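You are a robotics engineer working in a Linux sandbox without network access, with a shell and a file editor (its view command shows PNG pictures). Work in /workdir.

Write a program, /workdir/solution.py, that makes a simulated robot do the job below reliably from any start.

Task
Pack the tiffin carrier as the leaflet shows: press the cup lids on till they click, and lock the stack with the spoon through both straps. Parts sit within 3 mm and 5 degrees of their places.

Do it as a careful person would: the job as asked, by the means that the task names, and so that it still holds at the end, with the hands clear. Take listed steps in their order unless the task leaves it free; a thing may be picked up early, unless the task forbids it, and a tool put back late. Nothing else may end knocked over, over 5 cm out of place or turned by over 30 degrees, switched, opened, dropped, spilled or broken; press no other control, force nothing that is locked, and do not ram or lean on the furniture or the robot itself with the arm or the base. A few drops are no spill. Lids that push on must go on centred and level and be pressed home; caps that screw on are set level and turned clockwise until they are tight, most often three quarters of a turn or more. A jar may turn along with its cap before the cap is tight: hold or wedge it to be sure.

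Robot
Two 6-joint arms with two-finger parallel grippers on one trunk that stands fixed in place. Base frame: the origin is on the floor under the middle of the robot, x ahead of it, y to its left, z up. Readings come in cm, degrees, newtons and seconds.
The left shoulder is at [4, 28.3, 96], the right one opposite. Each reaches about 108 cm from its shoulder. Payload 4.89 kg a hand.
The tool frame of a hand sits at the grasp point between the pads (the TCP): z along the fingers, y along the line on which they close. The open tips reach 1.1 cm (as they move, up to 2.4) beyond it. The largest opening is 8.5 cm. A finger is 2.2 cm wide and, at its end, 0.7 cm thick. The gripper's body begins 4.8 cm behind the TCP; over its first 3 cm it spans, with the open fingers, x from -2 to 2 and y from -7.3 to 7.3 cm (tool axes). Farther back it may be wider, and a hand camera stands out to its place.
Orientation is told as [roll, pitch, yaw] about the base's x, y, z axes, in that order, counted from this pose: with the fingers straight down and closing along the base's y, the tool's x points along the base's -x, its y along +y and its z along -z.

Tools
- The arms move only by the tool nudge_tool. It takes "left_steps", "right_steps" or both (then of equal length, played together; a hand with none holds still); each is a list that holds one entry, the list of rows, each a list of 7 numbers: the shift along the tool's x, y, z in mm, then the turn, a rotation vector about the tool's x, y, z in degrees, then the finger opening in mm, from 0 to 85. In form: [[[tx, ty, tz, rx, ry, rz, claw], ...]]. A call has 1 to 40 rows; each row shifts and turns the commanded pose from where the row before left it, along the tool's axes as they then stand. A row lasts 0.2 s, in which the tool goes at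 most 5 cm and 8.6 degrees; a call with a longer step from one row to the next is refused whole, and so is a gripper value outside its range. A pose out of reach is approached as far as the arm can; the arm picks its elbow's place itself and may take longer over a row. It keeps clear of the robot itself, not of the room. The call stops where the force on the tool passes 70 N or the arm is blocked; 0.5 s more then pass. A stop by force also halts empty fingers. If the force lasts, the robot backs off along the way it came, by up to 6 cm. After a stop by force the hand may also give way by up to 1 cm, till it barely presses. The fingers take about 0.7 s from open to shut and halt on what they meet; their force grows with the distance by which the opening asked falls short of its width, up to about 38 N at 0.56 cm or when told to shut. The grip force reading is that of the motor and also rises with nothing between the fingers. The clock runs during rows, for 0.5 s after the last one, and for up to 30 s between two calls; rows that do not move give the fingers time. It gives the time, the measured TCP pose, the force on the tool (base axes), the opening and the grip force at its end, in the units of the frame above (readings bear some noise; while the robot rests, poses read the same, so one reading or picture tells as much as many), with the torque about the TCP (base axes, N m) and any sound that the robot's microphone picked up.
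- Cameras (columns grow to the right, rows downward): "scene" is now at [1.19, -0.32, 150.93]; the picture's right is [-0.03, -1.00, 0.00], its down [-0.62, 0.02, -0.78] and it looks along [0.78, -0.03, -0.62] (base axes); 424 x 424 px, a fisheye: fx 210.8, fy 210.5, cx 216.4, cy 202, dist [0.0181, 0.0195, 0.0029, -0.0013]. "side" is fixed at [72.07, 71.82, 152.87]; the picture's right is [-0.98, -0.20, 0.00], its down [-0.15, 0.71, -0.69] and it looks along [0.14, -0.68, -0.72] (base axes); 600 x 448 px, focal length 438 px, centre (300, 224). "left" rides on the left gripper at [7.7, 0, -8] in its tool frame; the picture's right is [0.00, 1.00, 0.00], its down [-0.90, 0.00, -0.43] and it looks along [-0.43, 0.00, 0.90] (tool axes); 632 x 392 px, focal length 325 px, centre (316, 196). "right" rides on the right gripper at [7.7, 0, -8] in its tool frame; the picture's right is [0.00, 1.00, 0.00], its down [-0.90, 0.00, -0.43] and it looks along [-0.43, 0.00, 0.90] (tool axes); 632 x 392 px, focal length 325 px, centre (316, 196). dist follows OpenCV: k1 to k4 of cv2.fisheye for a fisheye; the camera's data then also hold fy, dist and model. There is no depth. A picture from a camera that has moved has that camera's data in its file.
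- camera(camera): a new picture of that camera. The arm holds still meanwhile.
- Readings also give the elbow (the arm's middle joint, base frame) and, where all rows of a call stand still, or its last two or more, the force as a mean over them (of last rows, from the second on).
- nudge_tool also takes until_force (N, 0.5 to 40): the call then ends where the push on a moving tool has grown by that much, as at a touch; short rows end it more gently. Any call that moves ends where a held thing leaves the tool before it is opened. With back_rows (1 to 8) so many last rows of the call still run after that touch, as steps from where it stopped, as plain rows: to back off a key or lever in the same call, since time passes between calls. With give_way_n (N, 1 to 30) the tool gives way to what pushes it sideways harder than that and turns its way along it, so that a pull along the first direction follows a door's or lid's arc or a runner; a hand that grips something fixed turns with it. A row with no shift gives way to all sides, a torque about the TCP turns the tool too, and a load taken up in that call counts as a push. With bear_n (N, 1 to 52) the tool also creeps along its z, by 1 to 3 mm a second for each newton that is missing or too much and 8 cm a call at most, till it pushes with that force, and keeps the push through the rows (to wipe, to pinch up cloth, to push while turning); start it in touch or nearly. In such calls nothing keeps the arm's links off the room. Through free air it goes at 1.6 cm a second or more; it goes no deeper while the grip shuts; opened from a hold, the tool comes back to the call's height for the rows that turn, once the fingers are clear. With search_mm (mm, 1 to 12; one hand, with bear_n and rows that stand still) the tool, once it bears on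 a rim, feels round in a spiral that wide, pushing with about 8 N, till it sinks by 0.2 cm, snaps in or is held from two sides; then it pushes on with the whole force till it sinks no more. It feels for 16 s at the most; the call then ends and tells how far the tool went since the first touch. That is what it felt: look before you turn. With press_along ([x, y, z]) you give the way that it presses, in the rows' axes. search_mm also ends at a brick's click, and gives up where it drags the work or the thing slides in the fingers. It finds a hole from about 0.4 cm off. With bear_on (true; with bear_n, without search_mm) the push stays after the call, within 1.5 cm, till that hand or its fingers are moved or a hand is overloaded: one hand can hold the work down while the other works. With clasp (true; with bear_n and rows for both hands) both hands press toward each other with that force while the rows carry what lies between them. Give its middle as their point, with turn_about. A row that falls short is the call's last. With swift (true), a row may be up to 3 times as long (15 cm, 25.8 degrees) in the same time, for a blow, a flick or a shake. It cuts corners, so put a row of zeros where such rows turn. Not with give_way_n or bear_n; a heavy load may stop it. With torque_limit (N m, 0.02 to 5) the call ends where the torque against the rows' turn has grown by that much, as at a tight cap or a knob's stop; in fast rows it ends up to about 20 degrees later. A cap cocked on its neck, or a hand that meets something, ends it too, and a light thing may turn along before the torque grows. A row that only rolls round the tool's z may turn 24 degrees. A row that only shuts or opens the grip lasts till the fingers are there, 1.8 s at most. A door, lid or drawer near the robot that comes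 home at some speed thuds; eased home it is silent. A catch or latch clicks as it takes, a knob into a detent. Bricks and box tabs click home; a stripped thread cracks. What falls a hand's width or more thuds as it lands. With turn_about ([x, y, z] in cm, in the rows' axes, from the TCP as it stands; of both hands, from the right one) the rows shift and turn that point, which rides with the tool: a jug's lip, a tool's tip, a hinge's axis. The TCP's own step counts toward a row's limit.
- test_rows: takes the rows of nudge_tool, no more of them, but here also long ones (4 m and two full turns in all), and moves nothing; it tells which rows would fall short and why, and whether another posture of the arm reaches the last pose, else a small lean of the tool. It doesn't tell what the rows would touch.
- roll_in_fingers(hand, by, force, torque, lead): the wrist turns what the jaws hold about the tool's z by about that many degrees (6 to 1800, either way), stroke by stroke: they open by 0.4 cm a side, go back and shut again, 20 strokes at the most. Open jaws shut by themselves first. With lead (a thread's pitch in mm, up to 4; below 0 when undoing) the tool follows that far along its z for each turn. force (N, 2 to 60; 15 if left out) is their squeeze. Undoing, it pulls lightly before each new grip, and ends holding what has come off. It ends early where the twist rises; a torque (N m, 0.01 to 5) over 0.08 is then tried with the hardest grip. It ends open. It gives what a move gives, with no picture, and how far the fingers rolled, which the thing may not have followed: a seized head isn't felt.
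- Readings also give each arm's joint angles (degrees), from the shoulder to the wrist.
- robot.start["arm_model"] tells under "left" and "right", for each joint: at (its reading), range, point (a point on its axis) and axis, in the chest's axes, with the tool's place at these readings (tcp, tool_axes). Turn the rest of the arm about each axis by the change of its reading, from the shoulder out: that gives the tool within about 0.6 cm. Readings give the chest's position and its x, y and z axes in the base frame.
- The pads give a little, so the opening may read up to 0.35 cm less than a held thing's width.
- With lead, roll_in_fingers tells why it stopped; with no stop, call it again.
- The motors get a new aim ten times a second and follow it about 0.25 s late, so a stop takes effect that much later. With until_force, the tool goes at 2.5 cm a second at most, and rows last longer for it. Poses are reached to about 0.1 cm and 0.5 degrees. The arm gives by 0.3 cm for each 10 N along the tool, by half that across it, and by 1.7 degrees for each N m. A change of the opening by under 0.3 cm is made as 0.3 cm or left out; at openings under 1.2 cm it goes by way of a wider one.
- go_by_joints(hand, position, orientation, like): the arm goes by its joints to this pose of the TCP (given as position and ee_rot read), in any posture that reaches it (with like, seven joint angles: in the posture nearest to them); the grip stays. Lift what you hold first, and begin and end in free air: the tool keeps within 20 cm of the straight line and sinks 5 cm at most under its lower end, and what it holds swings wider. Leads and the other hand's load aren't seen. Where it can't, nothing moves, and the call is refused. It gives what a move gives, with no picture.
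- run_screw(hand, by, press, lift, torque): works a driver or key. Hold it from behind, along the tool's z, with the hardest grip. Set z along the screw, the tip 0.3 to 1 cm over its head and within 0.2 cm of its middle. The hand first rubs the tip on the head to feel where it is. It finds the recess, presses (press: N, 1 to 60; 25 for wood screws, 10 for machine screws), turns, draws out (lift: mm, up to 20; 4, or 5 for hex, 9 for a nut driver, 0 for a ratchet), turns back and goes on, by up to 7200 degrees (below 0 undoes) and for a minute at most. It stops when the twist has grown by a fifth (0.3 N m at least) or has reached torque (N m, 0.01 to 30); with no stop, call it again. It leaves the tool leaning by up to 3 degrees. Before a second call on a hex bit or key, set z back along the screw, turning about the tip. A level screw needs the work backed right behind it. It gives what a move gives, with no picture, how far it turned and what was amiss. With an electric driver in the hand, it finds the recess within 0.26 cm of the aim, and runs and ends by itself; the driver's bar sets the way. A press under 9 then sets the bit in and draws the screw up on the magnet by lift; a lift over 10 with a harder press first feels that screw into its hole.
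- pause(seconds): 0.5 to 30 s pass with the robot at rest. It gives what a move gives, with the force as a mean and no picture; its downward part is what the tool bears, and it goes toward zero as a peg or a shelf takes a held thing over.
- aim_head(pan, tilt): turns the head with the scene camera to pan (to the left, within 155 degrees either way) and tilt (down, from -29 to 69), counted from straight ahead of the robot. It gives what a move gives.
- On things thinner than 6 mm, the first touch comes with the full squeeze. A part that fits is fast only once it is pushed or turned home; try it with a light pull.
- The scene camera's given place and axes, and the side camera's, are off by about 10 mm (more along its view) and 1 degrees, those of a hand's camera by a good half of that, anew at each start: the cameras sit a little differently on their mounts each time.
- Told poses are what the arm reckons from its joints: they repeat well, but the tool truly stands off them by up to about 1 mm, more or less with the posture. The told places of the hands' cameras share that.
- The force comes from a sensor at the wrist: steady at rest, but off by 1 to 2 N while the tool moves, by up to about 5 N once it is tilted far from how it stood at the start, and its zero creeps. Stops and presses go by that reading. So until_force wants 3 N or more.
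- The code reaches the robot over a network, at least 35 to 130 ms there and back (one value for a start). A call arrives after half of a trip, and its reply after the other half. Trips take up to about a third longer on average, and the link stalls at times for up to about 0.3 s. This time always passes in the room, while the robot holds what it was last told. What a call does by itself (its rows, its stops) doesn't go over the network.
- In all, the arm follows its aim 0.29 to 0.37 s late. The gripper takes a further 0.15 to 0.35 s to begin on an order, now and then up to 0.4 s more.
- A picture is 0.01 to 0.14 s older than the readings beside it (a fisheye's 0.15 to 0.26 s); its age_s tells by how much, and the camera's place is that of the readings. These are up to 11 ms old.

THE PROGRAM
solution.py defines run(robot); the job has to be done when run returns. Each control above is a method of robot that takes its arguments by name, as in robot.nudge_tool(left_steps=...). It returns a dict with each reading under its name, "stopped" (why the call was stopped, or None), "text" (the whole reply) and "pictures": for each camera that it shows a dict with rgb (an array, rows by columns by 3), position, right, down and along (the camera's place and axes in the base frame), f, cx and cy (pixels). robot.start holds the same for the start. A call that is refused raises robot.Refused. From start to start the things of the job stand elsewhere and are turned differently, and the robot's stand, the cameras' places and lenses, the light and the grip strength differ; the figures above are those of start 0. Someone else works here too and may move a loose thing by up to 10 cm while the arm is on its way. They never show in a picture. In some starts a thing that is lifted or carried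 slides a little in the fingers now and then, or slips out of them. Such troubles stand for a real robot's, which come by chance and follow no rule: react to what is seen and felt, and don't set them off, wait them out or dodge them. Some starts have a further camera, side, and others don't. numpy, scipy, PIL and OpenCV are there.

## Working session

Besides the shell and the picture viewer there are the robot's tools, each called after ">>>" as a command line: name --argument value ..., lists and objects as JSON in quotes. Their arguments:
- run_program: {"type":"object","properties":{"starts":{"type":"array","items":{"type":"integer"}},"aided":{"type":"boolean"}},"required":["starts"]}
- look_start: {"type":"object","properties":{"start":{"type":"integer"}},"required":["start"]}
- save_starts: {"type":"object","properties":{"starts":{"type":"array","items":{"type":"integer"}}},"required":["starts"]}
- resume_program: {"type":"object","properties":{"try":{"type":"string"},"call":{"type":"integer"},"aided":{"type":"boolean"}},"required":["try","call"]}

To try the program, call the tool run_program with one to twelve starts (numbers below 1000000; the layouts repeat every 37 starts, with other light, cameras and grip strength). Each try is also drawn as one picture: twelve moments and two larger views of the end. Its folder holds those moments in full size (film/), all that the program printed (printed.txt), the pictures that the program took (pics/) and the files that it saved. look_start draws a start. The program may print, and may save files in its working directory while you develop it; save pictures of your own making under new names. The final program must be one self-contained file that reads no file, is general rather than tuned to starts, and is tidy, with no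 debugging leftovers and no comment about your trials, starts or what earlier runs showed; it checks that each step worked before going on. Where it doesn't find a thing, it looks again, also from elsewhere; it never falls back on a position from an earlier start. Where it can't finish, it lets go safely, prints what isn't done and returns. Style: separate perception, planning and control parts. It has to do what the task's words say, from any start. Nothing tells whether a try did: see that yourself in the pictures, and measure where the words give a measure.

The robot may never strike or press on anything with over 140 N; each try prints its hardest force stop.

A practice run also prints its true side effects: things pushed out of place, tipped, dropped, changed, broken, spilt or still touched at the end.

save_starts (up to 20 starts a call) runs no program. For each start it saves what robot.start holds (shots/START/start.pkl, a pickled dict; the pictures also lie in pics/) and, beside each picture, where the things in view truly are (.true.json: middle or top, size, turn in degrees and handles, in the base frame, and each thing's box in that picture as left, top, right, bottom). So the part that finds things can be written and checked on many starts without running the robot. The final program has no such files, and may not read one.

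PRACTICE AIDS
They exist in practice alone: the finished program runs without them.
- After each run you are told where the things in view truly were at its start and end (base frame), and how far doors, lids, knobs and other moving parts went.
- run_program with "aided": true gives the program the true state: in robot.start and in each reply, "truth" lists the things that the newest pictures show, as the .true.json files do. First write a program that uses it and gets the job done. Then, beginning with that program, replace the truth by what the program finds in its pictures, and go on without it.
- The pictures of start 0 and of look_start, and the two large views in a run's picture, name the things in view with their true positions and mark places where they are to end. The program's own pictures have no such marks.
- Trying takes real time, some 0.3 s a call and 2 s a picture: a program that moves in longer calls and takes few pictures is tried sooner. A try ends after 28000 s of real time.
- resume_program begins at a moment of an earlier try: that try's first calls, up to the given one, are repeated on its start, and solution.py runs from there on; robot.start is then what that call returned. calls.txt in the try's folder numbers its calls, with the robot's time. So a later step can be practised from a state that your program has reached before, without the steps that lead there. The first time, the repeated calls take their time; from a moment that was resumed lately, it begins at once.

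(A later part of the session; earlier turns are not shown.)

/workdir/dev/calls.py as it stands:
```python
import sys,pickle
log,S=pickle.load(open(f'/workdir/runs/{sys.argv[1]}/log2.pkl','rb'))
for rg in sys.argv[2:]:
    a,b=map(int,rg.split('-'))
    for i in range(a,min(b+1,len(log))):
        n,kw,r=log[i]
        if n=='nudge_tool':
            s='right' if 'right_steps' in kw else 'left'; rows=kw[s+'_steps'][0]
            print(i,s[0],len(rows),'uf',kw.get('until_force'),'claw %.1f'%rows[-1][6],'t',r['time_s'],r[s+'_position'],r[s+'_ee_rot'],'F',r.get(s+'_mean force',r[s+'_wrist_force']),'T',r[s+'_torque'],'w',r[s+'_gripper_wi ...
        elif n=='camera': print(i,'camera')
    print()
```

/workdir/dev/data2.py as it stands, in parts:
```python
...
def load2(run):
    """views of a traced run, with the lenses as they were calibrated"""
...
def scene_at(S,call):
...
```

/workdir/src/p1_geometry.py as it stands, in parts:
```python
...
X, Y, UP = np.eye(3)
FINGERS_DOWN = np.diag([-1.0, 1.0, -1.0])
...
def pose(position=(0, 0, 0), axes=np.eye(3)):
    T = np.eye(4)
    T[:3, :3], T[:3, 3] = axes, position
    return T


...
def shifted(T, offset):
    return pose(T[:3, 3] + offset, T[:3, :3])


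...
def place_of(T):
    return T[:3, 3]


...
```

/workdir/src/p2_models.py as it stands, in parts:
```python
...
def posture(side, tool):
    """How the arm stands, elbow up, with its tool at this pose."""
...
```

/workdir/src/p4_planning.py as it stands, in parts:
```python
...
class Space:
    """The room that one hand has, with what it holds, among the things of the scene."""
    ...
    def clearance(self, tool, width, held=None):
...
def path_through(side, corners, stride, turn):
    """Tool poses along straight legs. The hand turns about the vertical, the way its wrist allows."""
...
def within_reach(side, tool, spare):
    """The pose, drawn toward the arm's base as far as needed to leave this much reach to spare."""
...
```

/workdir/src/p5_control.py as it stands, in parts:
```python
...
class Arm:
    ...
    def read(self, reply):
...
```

```bash
cd /workdir; python3 dev/calls.py 029_start12 464-469 | cut -c1-200; python3 dev/calls.py 029_start1 474-479 | cut -c1-200;python3 dev/calls.py 029_start4 560-563 | cut -c1-200; python3 dev/calls.py 029_start10 554-557 | cut -c1-200; python3 dev/calls.py 029_start4 176-181 | cut -c1-200; sed -n 1,40p runs/029_start22/out.txt | cut -c1-170; grep -n -A14 "^def tin_shape" src/p2_models.py
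```

```text
464 l 18 uf None claw 0.0 t 1056.2 [71.09, -1.65, 100.92] [0.2, -0.2, 37.5] F [0.75, -0.91, -3.55] T [0.2, 0.25, 0.04] w 0.43 gf 30.2  
465 l 3 uf None claw 0.0 t 1057.6 [71.14, -1.74, 98.49] [0.0, 0.2, 37.5] F [0.73, -1.01, -3.6] T [0.2, 0.17, 0.02] w 0.43 gf 30.2  
466 camera
467 l 3 uf 6.0 claw 0.0 t 1059.0 [71.33, -1.65, 98.53] [0.0, 0.2, 37.5] F [0.85, -1.27, -3.35] T [0.3, 0.24, 0.02] w 0.43 gf 30.5  
468 l 13 uf 6.0 claw 0.0 t 1061.6 [71.38, -1.67, 95.05] [0.0, 0.3, 37.4] F [0.5, -1.5, -3.9] T [0.18, 0.2, 0.02] w 0.43 gf 29.9 in row 10 (left hand): the force on the tool changed by as muc 
469 l 9 uf 9.0 claw 0.0 t 1064.1 [71.23, -1.67, 98.52] [-0.2, -0.1, 37.9] F [0.56, -0.58, -3.37] T [0.2, 0.19, 0.03] w 0.43 gf 30.1  

474 r 16 uf None claw 0.0 t 1086.0 [54.63, -49.8, 101.01] [0.1, 0.0, -5.0] F [-1.84, -0.93, -0.96] T [-0.11, -0.14, -0.03] w 0.36 gf 36.8  
475 r 3 uf None claw 0.0 t 1087.3 [54.76, -49.96, 98.57] [0.1, 0.0, -5.0] F [-1.13, -0.71, -1.0] T [-0.03, -0.26, 0.0] w 0.36 gf 37.5  
476 camera
477 r 3 uf 6.0 claw 0.0 t 1088.8 [54.56, -50.03, 98.58] [-0.1, 0.0, -4.0] F [-1.31, -0.51, -0.84] T [-0.06, -0.26, -0.02] w 0.36 gf 37.2  
478 r 13 uf 6.0 claw 0.0 t 1090.8 [54.59, -50.05, 96.49] [-0.1, 0.0, -4.0] F [-1.5, -0.4, -0.6] T [-0.03, -0.24, 0.0] w 0.36 gf 37.6 in row 7 (right hand): the force on the tool changed by as muc 
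479 r 7 uf 9.0 claw 0.0 t 1093.0 [54.6, -50.1, 98.53] [0.0, 0.0, -4.0] F [-1.3, -0.6, -0.82] T [0.02, -0.21, -0.02] w 0.36 gf 37.2  

560 l 3 uf None claw 0.0 t 1261.6 [66.78, -10.5, 98.6] [0.4, -0.1, -38.9] F [1.85, -1.33, -2.05] T [0.12, 0.31, 0.04] w 0.44 gf 34.5  
561 camera
562 l 3 uf 6.0 claw 0.0 t 1263.0 [66.88, -10.73, 98.54] [-0.1, 0.4, -38.9] F [1.4, -0.45, -1.45] T [-0.07, 0.27, 0.02] w 0.44 gf 33.8  
563 l 13 uf 6.0 claw 0.0 t 1265.7 [66.92, -10.74, 94.96] [0.0, 0.1, -38.9] F [1.0, -1.1, -2.1] T [0.21, 0.28, 0.05] w 0.44 gf 34.4 in row 10 (left hand): the force on the tool changed by as muc 

554 l 3 uf None claw 0.0 t 1214.3 [66.25, -8.2, 98.58] [-0.1, 0.2, -38.6] F [0.41, -0.35, -1.3] T [-0.02, 0.09, 0.02] w 0.39 gf 31.6  
555 camera
556 l 3 uf 6.0 claw 0.0 t 1215.7 [66.24, -8.1, 98.5] [0.0, -0.2, -38.6] F [0.38, -0.46, -1.12] T [0.0, 0.09, 0.01] w 0.39 gf 31.0  
557 l 13 uf 6.0 claw 0.0 t 1218.3 [66.29, -8.14, 94.94] [0.0, 0.0, -38.4] F [0.1, 1.0, -1.3] T [-0.01, 0.14, 0.06] w 0.39 gf 31.1 in row 10 (left hand): the force on the tool changed by as muc 

176 camera
177 r 34 uf 6.0 claw 55.0 t 384.3 [73.4, -5.86, 82.35] [0.5, -0.1, 90.8] F [0.15, 0.4, 0.89] T [-0.04, 0.07, 0.02] w 5.47 gf 0.2  
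178 camera
179 r 10 uf 6.0 claw 55.0 t 385.6 [73.44, -5.85, 82.34] [0.4, -0.1, 90.8] F [-0.7, -0.1, 1.9] T [-0.05, 0.0, 0.0] w 5.47 gf 0.1 in row 3 (right hand): the force on the tool changed by as muc 
180 r 3 uf 9.0 claw 55.0 t 386.9 [73.44, -5.91, 82.34] [0.4, -0.1, 90.9] F [-0.34, 1.46, 2.61] T [-0.04, -0.05, 0.04] w 5.52 gf 0.1  
181 r 34 uf 9.0 claw 55.0 t 394.5 [73.6, -5.95, 97.97] [0.5, -0.1, 90.8] F [-0.11, 0.48, -0.32] T [-0.04, 0.0, -0.01] w 5.47 gf 0.0  

[41] survey missing ['spoon'] [0.42, 0.36] 
    {'left': array([ 0.74,  0.12, -0.25, -0.21,  0.05, -0.71]), 'right': array([-0.47,  0.18,  0.15, -0.59,  0.23, -0.  ])} 
    handle:0.69/0 cup:0.66/0 lid:0.60/0 cup:0.58/0 lid:0.57/0 lid:0.57/0 dumpling:0.70/0 dumpling:0.64/0 cup:0.57/34 divider:0.47/21 dumpling:0.52/0 deep tin:0.65/0 flatb
[41] look over [ 83.  -10.5  74. ] ['spoon']
[54]    now missing ['spoon'] frame s0.56 tilt 0.0/0 err [ 0.03 -0.09  0.05] yaw 0.0
[54] look over [ 76.64 -10.33  74.  ] ['spoon']
[64]    now missing ['spoon'] frame s0.56 tilt 0.0/0 err [ 0.03 -0.09  0.05] yaw 0.0
[64] look over [90.64 -9.88 74.  ] ['spoon']
[75]    now missing ['spoon'] frame s0.58 tilt 0.0/0 err [ 0.03 -0.1   0.05] yaw 0.3
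[75] look over [ 77.35 -32.32  74.  ] ['spoon']
[85]    now missing [] spoon s0.78 tilt 4.2/0 err [ 0.05 -0.06 -0.02] yaw -0.1
[85]   stock
[85] PICK frame [92.93 -6.8  74.  ] right slant 15 merit 1.44 t=179 sim=172
[90]    follow 2 True frame s0.57 tilt 0.0/0 err [ 0.02 -0.11  0.05] yaw -0.4 raw s0.58 z 73.94 t 0.2
[97]    held frame s0.63 tilt 0.7/1 err [ 0.05 -0.15 -0.12] yaw -0.7 moved [0.07 0.02 0.12 0.77 0.04 0.54]
[100]    lowered -0.12 miss [ 0.06 -0.03 -0.12] F [-0.3 -0.6 -1.9] w 0.28
[115]    stack 3 frame s0.61 tilt 0.0/0 err [ 0.08 -0.06  0.01] yaw -0.3
[115]   stock
[115]   stock
[115] PICK deep tin [75.58  5.68 75.6 ] right slant 0 merit 1.61 t=205 sim=232
[120]    follow 2 True deep tin s0.59 tilt 0.0/0 err [ 0.02 -0.01 -0.  ] raw s0.59 z 75.59 t 0.2
[128]    held deep tin s0.45 tilt 0.2/1 err [ 0.04 -0.03 -0.04] moved [-0.05 -0.01 -0.    0.   -0.   -0.51]
[128]    stack 1 frame s0.68 tilt 0.0/0 err [ 0.05 -0.04  0.03] yaw -0.3
[131]    held deep tin s0.43 tilt 0.1/0 err [ 0.11 -0.04  0.  ] moved [ 0.02 -0.01 -0.   -0.    0.    0.23]
[131]    stack 2 frame s0.65 tilt 0.0/0 err [ 0.04 -0.01  0.1 ] yaw -0.3
[134]    lowered -0.03 miss [ 0.09  0.05 -0.03] F [ 0.5 -0.7  0.3] w 0.35
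[145]    stack 3 frame s0.44 tilt 0.0/0 err [ 0.08 -0.04  0.02] yaw -0.2
[145]   SEAT first deep tin s0.64 off [-0.04 -0.04  0.05] tilt 1.0 yaw -0.0 misfit 0.31 true [-0.09  0.11  0.  ] 0
[145]   stock
[145]   stock
[145] PICK cup [ 71.29 -49.    75.6 ] right slant 8 merit -0.03 t=240 sim=300
[150]    follow 2 True cup s0.64 tilt 0.0/0 err [ 0.04  0.01 -0.  ] raw s0.65 z 75.57 t 0.2
[158]    held cup s0.70 tilt 0.2/0 err [ 0.07  0.03 -0.04] moved [-0.04  0.01  0.   -0.    0.    0.29]
[158]    stack 1 stack s0.53 tilt 0.0/0 err [ 0.1  -0.03  0.2 ] yaw -0.2
[161]    held cup s0.62 tilt 0.5/0 err [ 0.1  -0.05  0.02] moved [ 0.01 -0.01  0.   -0.    0.    0.05]
[161]    stack 2 stack s0.49 tilt 0.0/0 err [ 0.11 -0.    0.1 ] yaw -0.2
[164]    lowered -0.00 miss [ 0.01  0.03 -0.  ] F [ 0.3 -0.8  0.6] w 4.69
[178]    stack 3 stack s0.48 tilt 0.0/0 err [ 0.13 -0.16  0.1 ] yaw 0.0
[178]   SEAT green relish s0.71 off [ 0.04 -0.04 -0.05] tilt 0.2 yaw -0.0 misfit 0.19 true [ 0.12 -0.    0.  ] 0
[178]   stock
135:def tin_shape(name, height, floor):
136-    """An open tin with a rounded rim; floor is the radius and height of what is seen inside it."""
137-    edges = [bead(5.96, height - 0.14, 0.15), circle(*floor), circle(6.08, 0.5),
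138-             outline(0.5 * UP, (height - 0.3) * UP, 6.08)]
139-    return Shape(name, edges, [Ring(5.8, 6.1, 0.5, height - 0.14), Ring(5.9, 6.02, 0.5, height),
140-                                Ring(0, 5.8, 0, floor[1])],
141-                 leans=[15], patch=circle(3, floor[1]), food=floor[1] > 1, least_score=0.45)
142-
143-
144-def cup_shape():
145-    edges = [circle(2.35, 3), circle(2.04, 3), circle(2.35, 0), outline(0 * UP, 3 * UP, 2.35)]
146-    return Shape("cup", edges, [Ring(2.04, 2.35, 0, 3), Ring(0, 2.04, 0, 1.8)], leans=[25, 38],
147-                 patch=circle(0.8, 1.9), food=True, least_score=0.42)
148-
149-
```

```bash
cd /workdir; python3 dev/calls.py 029_start0 621-640 | cut -c1-200; cat dev/data2.py; sed -n '/^class Posture/,/^def posture/p' src/p2_models.py; sed -n 160,190p runs/029_start4/out.txt >/dev/null; sed -n '/PICK cup/,$p' runs/029_start4/out.txt | head -24 | cut -c1-150
```

```text
621 camera
622 r 9 uf 6.0 claw 48.0 t 1349.4 [103.62, -39.25, 79.06] [-16.4, -25.2, 96.6] F [-1.16, -0.56, -1.52] T [0.2, -0.19, 0.0] w 4.8 gf 0.2  
623 r 1 uf None claw 0.0 t 1351.1 [103.62, -39.25, 79.05] [-16.4, -25.2, 96.6] F [-0.97, -0.5, -1.22] T [0.21, -0.13, 0.01] w 0.0 gf 29.2  
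624 r 2 uf None claw 0.0 t 1352.2 [103.62, -39.26, 79.07] [-16.4, -25.2, 96.6] F [-0.86, -0.32, -1.98] T [0.2, -0.18, -0.02] w 0.0 gf 28.6  
625 r 1 uf None claw 48.0 t 1354.0 [103.62, -39.26, 79.06] [-16.4, -25.2, 96.6] F [-0.84, -0.33, -2.01] T [0.25, -0.23, -0.03] w 4.77 gf 0.1  
626 r 10 uf 9.0 claw 48.0 t 1356.7 [103.7, -39.17, 82.56] [-16.5, -25.1, 96.6] F [-0.72, -0.49, -3.39] T [0.32, -0.22, -0.01] w 4.77 gf 0.2  
627 r 15 uf 9.0 claw 48.0 t 1360.4 [102.17, -42.01, 88.14] [-16.5, -25.1, 96.6] F [-0.48, 0.06, -2.31] T [0.18, -0.12, -0.01] w 4.77 gf 0.1  
628 l 3 uf None claw 85.0 t 1387.7 [42.14, 39.98, 108.06] [0.1, -0.1, 0.1] F [0.64, -0.29, 0.03] T [0.06, 0.13, -0.01] w 8.52 gf 0.0  
629 l 3 uf None claw 85.0 t 1390.1 [42.15, 40.08, 107.98] [0.1, -0.1, 0.1] F [0.89, -0.06, -0.53] T [0.01, 0.11, 0.01] w 8.52 gf 0.0  
630 l 3 uf None claw 85.0 t 1392.5 [42.2, 40.02, 108.03] [-0.4, 0.4, 0.1] F [0.54, -0.3, -0.41] T [0.11, 0.06, -0.01] w 8.52 gf 0.0  
631 l 3 uf None claw 85.0 t 1395.0 [42.19, 40.01, 108.02] [0.1, -0.1, 0.1] F [-0.14, -0.19, 0.16] T [0.08, -0.02, 0.0] w 8.52 gf 0.1  
632 l 3 uf None claw 85.0 t 1397.4 [42.19, 40.01, 108.02] [0.1, -0.1, -0.4] F [0.34, -0.25, 0.03] T [0.06, 0.09, -0.01] w 8.52 gf 0.0  
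633 l 3 uf None claw 85.0 t 1399.8 [42.07, 40.11, 108.0] [0.1, -0.1, 0.1] F [-0.03, -0.4, 0.27] T [0.06, -0.02, 0.0] w 8.52 gf 0.1  
634 l 3 uf None claw 85.0 t 1402.3 [42.19, 40.0, 107.99] [0.1, -0.1, 0.1] F [-0.19, 0.27, 0.35] T [-0.03, -0.01, 0.01] w 8.52 gf 0.0  
635 l 3 uf None claw 85.0 t 1404.9 [42.19, 40.0, 108.0] [0.1, -0.1, 0.1] F [-0.22, 0.31, 0.39] T [-0.03, -0.05, 0.0] w 8.52 gf 0.1  
636 l 3 uf None claw 85.0 t 1407.3 [42.1, 40.03, 108.02] [-0.3, 0.3, -0.4] F [-0.3, -0.58, 0.15] T [0.09, -0.01, 0.0] w 8.52 gf 0.0  
637 l 3 uf None claw 85.0 t 1409.7 [42.2, 40.02, 108.0] [-0.3, 0.3, 0.1] F [-0.32, -0.49, -0.01] T [0.05, -0.09, 0.0] w 8.52 gf 0.1  

exec(open('/workdir/dev/data.py').read())
def load2(run):
    """views of a traced run, with the lenses as they were calibrated"""
    log,S=pickle.load(open(run+'/log2.pkl','rb')); lens={k:Lens() for k in ARM_BASE}
    for k in lens: lens[k].correction=S[-1][2][k][0]
    files=sorted(f for f in glob.glob(run+'/pics/*.png') if not f.split('/')[-1].startswith('000'))
    files.sort(key=lambda f:int(f.split('/')[-1].split('_')[0])); idx=[i for i,(n,kw,r) in enumerate(log) if n=='camera']; F=dict(zip(idx,files[-len(idx):]))
    def view(i):
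        n,kw,r=log[i]; k=kw['camera']; last=next(q for _,_,q in log[i::-1] if 'right_position' in q)
        p=dict(r['pictures'][k]); p['rgb']=cv2.imread(F[i])[:,:,::-1]; assert k in F[i]
        v=View(p,lens[k],last[k+'_gripper_width']); v.index=i; v.side=k; v.file=F[i]; v.truth=[true_part(t) for t in r.get('truth') or [] if t['name'] in SH]; return v
    return log,S,idx,view
SHAPES={v.name:v for v in list(globals().values()) if isinstance(v,Shape)}
ST={s.name:s for s in STEPS}
def scene_at(S,call):
    d=[s[1] for s in S if s[0]<=call][-1]; P=lambda t:Part(SHAPES[t[0]],np.array(t[1]),t[2],t[3])
    sc=Scene([Part(b,np.array(T)) for b,T in zip(BOARDS,d['boards'])]); sc.loose=[P(t) for t in d['loose']]; sc.frame_missing=False
    sc.done=[ST[n] for n in d['done']]; sc.packed={ST[n]:P(t) for n,t in d['packed'].items()}
    if d['stack']:
        sc.stack=Part(FRAME,np.array(d['stack']))
        for s in sc.done[1:]:
            if s.shape.radius>6: sc.stack.shape=joined('stack',sc.stack.shape,s.shape,s.seat,period=180,rests=[0],doubts=FRAME.doubts,least_score=FRAME.least_score)
    return sc
class Posture:
    reach: float  # from the shoulder to the forearm's end
    roll: float  # of the last joint
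    swing: float  # of the first joint
    wrist: np.ndarray  # middles of balls that enclose the wrist and the forearm's end

    @property
    def possible(self):
        return SHORTEST_REACH < self.reach < LONGEST_REACH and abs(self.roll) < WIDEST_ROLL


def posture(side, tool):
[141] PICK cup [ 65.97 -21.34  75.6 ] right slant 0 merit 0.58 t=242 sim=290
[148]    follow 2 True cup s0.72 tilt 0.0/0 err [-0.08  0.14 -0.  ] raw s0.74 z 75.52 t 0.1
[156]    held cup s0.66 tilt 0.2/0 err [-0.15  0.16 -0.06] moved [ 0.03  0.01  0.    0.    0.   -0.  ]
[156]    stack 1 stack s0.64 tilt 0.0/0 err [-0.15  0.07  0.09] yaw 0.1
[159]    held cup s0.73 tilt 1.2/1 err [ 0.11  0.08 -0.2 ] moved [-0.11  0.01  0.19  0.16 -1.04  0.  ]
[159]    stack 2 stack s0.60 tilt 0.0/0 err [-0.12  0.07 -0.  ] yaw 0.1
[162]    lowered -0.19 miss [ 0.01  0.01 -0.19] F [0.  0.5 1.3] w 4.71
[174]    stack 3 stack s0.57 tilt 0.0/0 err [-0.11  0.09 -0.  ] yaw -0.2
[174]   SEAT green relish s0.83 off [-0.1  -0.2  -0.13] tilt 0.6 yaw 0.0 misfit 0.75 true [-0.05 -0.2   0.  ] 0
[174]   stock
[174] PICK cup [73.39 -5.87 74.82] right slant 0 merit 0.07 t=286 sim=368
[178]    follow 2 True cup s0.89 tilt 0.5/0 err [-0.07  0.13 -0.07] raw s0.89 z 74.83 t 0.5
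Setback: the hand touched something.
[188]    stack 3 stack s0.60 tilt 0.0/0 err [-0.09  0.09 -0.03] yaw -0.0
[188]   SEAT green relish s0.83 off [-0.1  -0.17 -0.17] tilt 0.3 yaw -0.0 misfit 0.66 true [-0.05 -0.2   0.  ] 0
[188] look over [73.49 -5.79 82.26] []
[199]    now missing [] spoon s0.80 tilt 1.6/0 err [ 0.    0.2  -0.26] yaw 0.1
[199]   stock
[199] PICK cup [ 65.99 -29.12  75.6 ] right slant 14 merit 0.73 t=327 sim=422
[204]    follow 2 True cup s0.80 tilt 0.0/0 err [-0.03  0.16 -0.  ] raw s0.82 z 75.54 t 0.3
[212]    held cup s0.66 tilt 0.4/1 err [-0.08  0.19 -0.01] moved [-0.02  0.    0.    0.   -0.    0.05]
[212]    stack 1 stack s0.66 tilt 0.0/0 err [-0.12  0.06  0.13] yaw -0.0
[215]    held cup s0.78 tilt 0.0/0 err [-0.05  0.15  0.04] moved [-0.    0.01  0.   -0.   -0.   -0.34]
[215]    stack 2 stack s0.68 tilt 0.0/0 err [-0.09  0.06  0.08] yaw -0.0
```

```bash
cd /workdir; cat > /tmp/t.py <<'E'
exec(open('/workdir/dev/data2.py').read())
log,S,idx,view=load2('/workdir/runs/029_start0')
sc=scene_at(S,615); sc.loose=[]
r=log[627][2]; axes=Rotation.from_euler("xyz", r["right_ee_rot"], degrees=True).as_matrix() @ FINGERS_DOWN
T=pose(r['right_position'],axes); sp=Space(sc,'right'); print(posture('right',T), sp.clearance(T,8.5), sp.clearance(T,4.8))
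for h in (0,5,10,20): 
    top=within_reach('right',shifted(T,h*UP),4); print(h,place_of(top),[ (round(posture('right',t).reach,1),round(sp.clearance(t,8.5),1)) for t in path_through('right',[T,top],2,8)])
E
OMP_NUM_THREADS=1 python3 /tmp/t.py; cat dev/data.py | head -20; grep -h "held" runs/029_start*/out.txt | awk -F'moved' '{gsub(/[\[\]]/,"",$2); split($2,a," "); if (a[3]>0.05||a[3]<-0.05||a[5]>0.3||a[5]<-0.3) print FILENAME,$0}' | cut -c1-150; grep -c held runs/029_start*/out.txt | tr '\n' ' '
```

```text
Posture(reach=np.float64(81.05512597564275), roll=np.float64(-106.11403272779575), swing=np.float64(-15.12773395088507), wrist=array([[ 96.47, -52.58, 109.15],
       [ 86.9 , -49.99, 107.86],
       [ 83.4 , -62.93, 107.86]])) 2.5 2.5
0 [ 96.17 -42.01  88.14] [(np.float64(81.1), np.float64(2.5)), (np.float64(79.1), np.float64(2.5)), (np.float64(77.1), np.float64(2.5)), (np.float64(75.1), np.float64(2.5))]
5 [ 95.17 -42.01  93.14] [(np.float64(81.1), np.float64(2.5)), (np.float64(79.8), np.float64(2.5)), (np.float64(78.6), np.float64(2.5)), (np.float64(77.4), np.float64(2.5)), (np.float64(76.2), np.float64(2.5)), (np.float64(75.1), np.float64(2.5))]
10 [ 93.17 -42.01  98.14] [(np.float64(81.1), np.float64(2.5)), (np.float64(80.0), np.float64(2.5)), (np.float64(79.0), np.float64(2.5)), (np.float64(78.0), np.float64(2.5)), (np.float64(77.1), np.float64(2.5)), (np.float64(76.1), np.float64(2.5)), (np.float64(75.3), np.float64(2.5)), (np.float64(74.5), np.float64(2.5))]
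20 [ 90.17 -42.01 108.14] [(np.float64(81.1), np.float64(2.5)), (np.float64(80.3), np.float64(2.5)), (np.float64(79.6), np.float64(2.5)), (np.float64(79.0), np.float64(2.5)), (np.float64(78.4), np.float64(2.5)), (np.float64(77.8), np.float64(2.5)), (np.float64(77.3), np.float64(2.5)), (np.float64(76.9), np.float64(2.5)), (np.float64(76.4), np.float64(2.5)), (np.float64(76.1), np.float64(2.5)), (np.float64(75.8), np.float64(2.5)), (np.float64(75.5), np.float64(2.5)), (np.float64(75.3), np.float64(2.5))]
import sys,pickle,time,glob,re; sys.path.insert(0,'/workdir')
import numpy as np
for f in ('p1_geometry','p2_models','p3_perception','p4_planning'): exec(compile(open(f'/workdir/src/{f}.py').read(),f,'exec'))
np.set_printoptions(precision=2,suppress=True,linewidth=200)
SH={'tiffin frame':FRAME,'locking spoon':SPOON,'relish cup lid':LID,'tiffin cover':COVER,'tiffin divider':DIVIDER,'fried dumpling':DUMPLING,'deep tiffin tin':DEEP_TIN,'flatbread tin':BREAD_TIN,'relish cup':CUP,'tiffin handle':HANDLE}
def true_part(t):
    s=SH[t['name']]; c=np.array(t['centre'],float); c[2]-=t['size'][2]/2
    if s is SPOON: c[2]+=.5
    if s is DIVIDER: c=c-1.35*heading(t['yaw']+90)
    p=Part(s,level_pose(c,t['yaw'])); p.tilt=t['tilt']; p.centre=np.array(t['centre']); return p
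def load(run):
    log=pickle.load(open(run+'/log.pkl','rb')); lens={'left':Lens(),'right':Lens()}; V={'left':[],'right':[]}; T={}; last=log[0][2]
    for i,(n,kw,r) in enumerate(log):
        if 'right_position' in r: last=r
        for t in r.get('truth') or []: T[(t['name'],tuple(t['centre']))]=t
        if n=='camera' and kw['camera'] in V:
            k=kw['camera']; v=View(r['pictures'][k],lens[k],last[k+'_gripper_width']); v.index=i; v.truth=r.get('truth'); V[k].append(v)
    return log,V,[true_part(t) for t in T.values()]
def draw(view,parts,scale=1,box=None,others=True,gain=None):
    im=view.rgb[:,:,::-1]; 
- [118]    held frame s0.67 tilt 0.8/1 err [-0.09 -0.08 -0.08] yaw -0.3   0.16 0.01 0.08 0.55 0.08 0.12
- [147]    held deep tin s0.61 tilt 0.9/0 err [ 0.06 -0.04 -0.  ]    0.    0.03  0.12  0.64 -0.36  0.04
- [604]    held flatbread tin s0.63 tilt 1.7/2 err [0.05 0.07 0.16]   -0.07  0.03  0.2   1.4   0.99  0.24
- [486]    held divider s0.67 tilt 0.6/0 err [-0.05 -0.1   0.1 ] yaw 0.1    0.11  0.    0.29  0.06 -0.41  1.09
- [714]    held spoon s0.46 tilt 11.5/14 err [0.19 0.47 0.26] yaw -2.3   -0.29 -0.01  0.06  0.16 11.22  0.96
- [343]    held divider s0.65 tilt 0.2/1 err [-0.09 -0.04  0.12] yaw -0.1   -0.12  0.01  0.23  0.41 -0.17  0.2 
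- [99]    held frame s0.72 tilt 0.7/1 err [ 0.2   0.08 -0.16] yaw -1.0   -0.17 -0.04  0.17 -0.61  0.24  0.45
- [97]    held frame s0.63 tilt 0.7/1 err [ 0.05 -0.15 -0.12] yaw -0.7   0.07 0.02 0.12 0.77 0.04 0.54
- [192]    held cup s0.70 tilt 4.1/4 err [ 0.17  0.   -0.09]    0.08 -0.01  0.1  -0.14 -3.83 -0.  
- [784]    held cup s0.70 tilt 1.1/0 err [ 0.18 -0.05 -0.12]   -0.05  0.    0.18  0.22 -1.1  -0.  
- [858]    held cup s0.69 tilt 0.9/0 err [ 0.18  0.03 -0.1 ]   -0.02 -0.    0.18  0.14 -0.85 -0.  
- [99]    held frame s0.67 tilt 0.7/1 err [-0.08  0.12 -0.07] yaw -0.4    0.06 -0.02  0.13 -0.41  0.2   0.29
- [131]    held deep tin s0.41 tilt 0.6/0 err [0.21 0.23 0.39]    0.15  0.04 -0.32 -0.16  0.45 -1.  
- [570]    held flatbread tin s0.61 tilt 1.2/0 err [0.05 0.01 0.25]   -0.03  0.06 -0.15  0.92 -0.31 -0.24
- [605]    held cover s0.71 tilt 1.4/1 err [ 0.11  0.08 -0.03]   -0.01 -0.04  0.14 -0.89 -0.91 -0.26
- [95]    held frame s0.64 tilt 0.9/1 err [-0.02  0.05 -0.21] yaw -0.4    0.07  0.04  0.38  0.58 -0.29  0.5 
- [159]    held cup s0.73 tilt 1.2/1 err [ 0.11  0.08 -0.2 ]   -0.11  0.01  0.19  0.16 -1.04  0.  
- [664]    held cover s0.61 tilt 1.2/0 err [ 0.14 -0.02  0.06]    0.03  0.02  0.12  0.8  -1.26  0.07
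- [51]    held frame s0.73 tilt 0.1/0 err [ 0.05 -0.01 -0.15] yaw -1.0   -0.11 -0.01  0.17 -0.32  0.35  0.57
- [54]    held frame s0.64 tilt 0.3/0 err [ 0.02 -0.02 -0.16] yaw -0.3    0.01  0.04  0.16  0.46 -0.03  0.21
- [359]    held divider s0.60 tilt 0.9/1 err [-0.02 -0.09  0.06] yaw 0.1    0.05  0.02  0.18  0.79 -0.26 -0.36
runs/029_start0/out.txt:32 runs/029_start1/out.txt:41 runs/029_start10/out.txt:35 runs/029_start11/out.txt:40 runs/029_start12/out.txt:27 runs/029_start2/out.txt:33 runs/029_start22/out.txt:26 runs/029_start36/out.txt:33 runs/029_start4/out.txt:35 runs/029_start5/out.txt:35 runs/029_start8/out.txt:34 runs/029_start9/out.txt:45 
```

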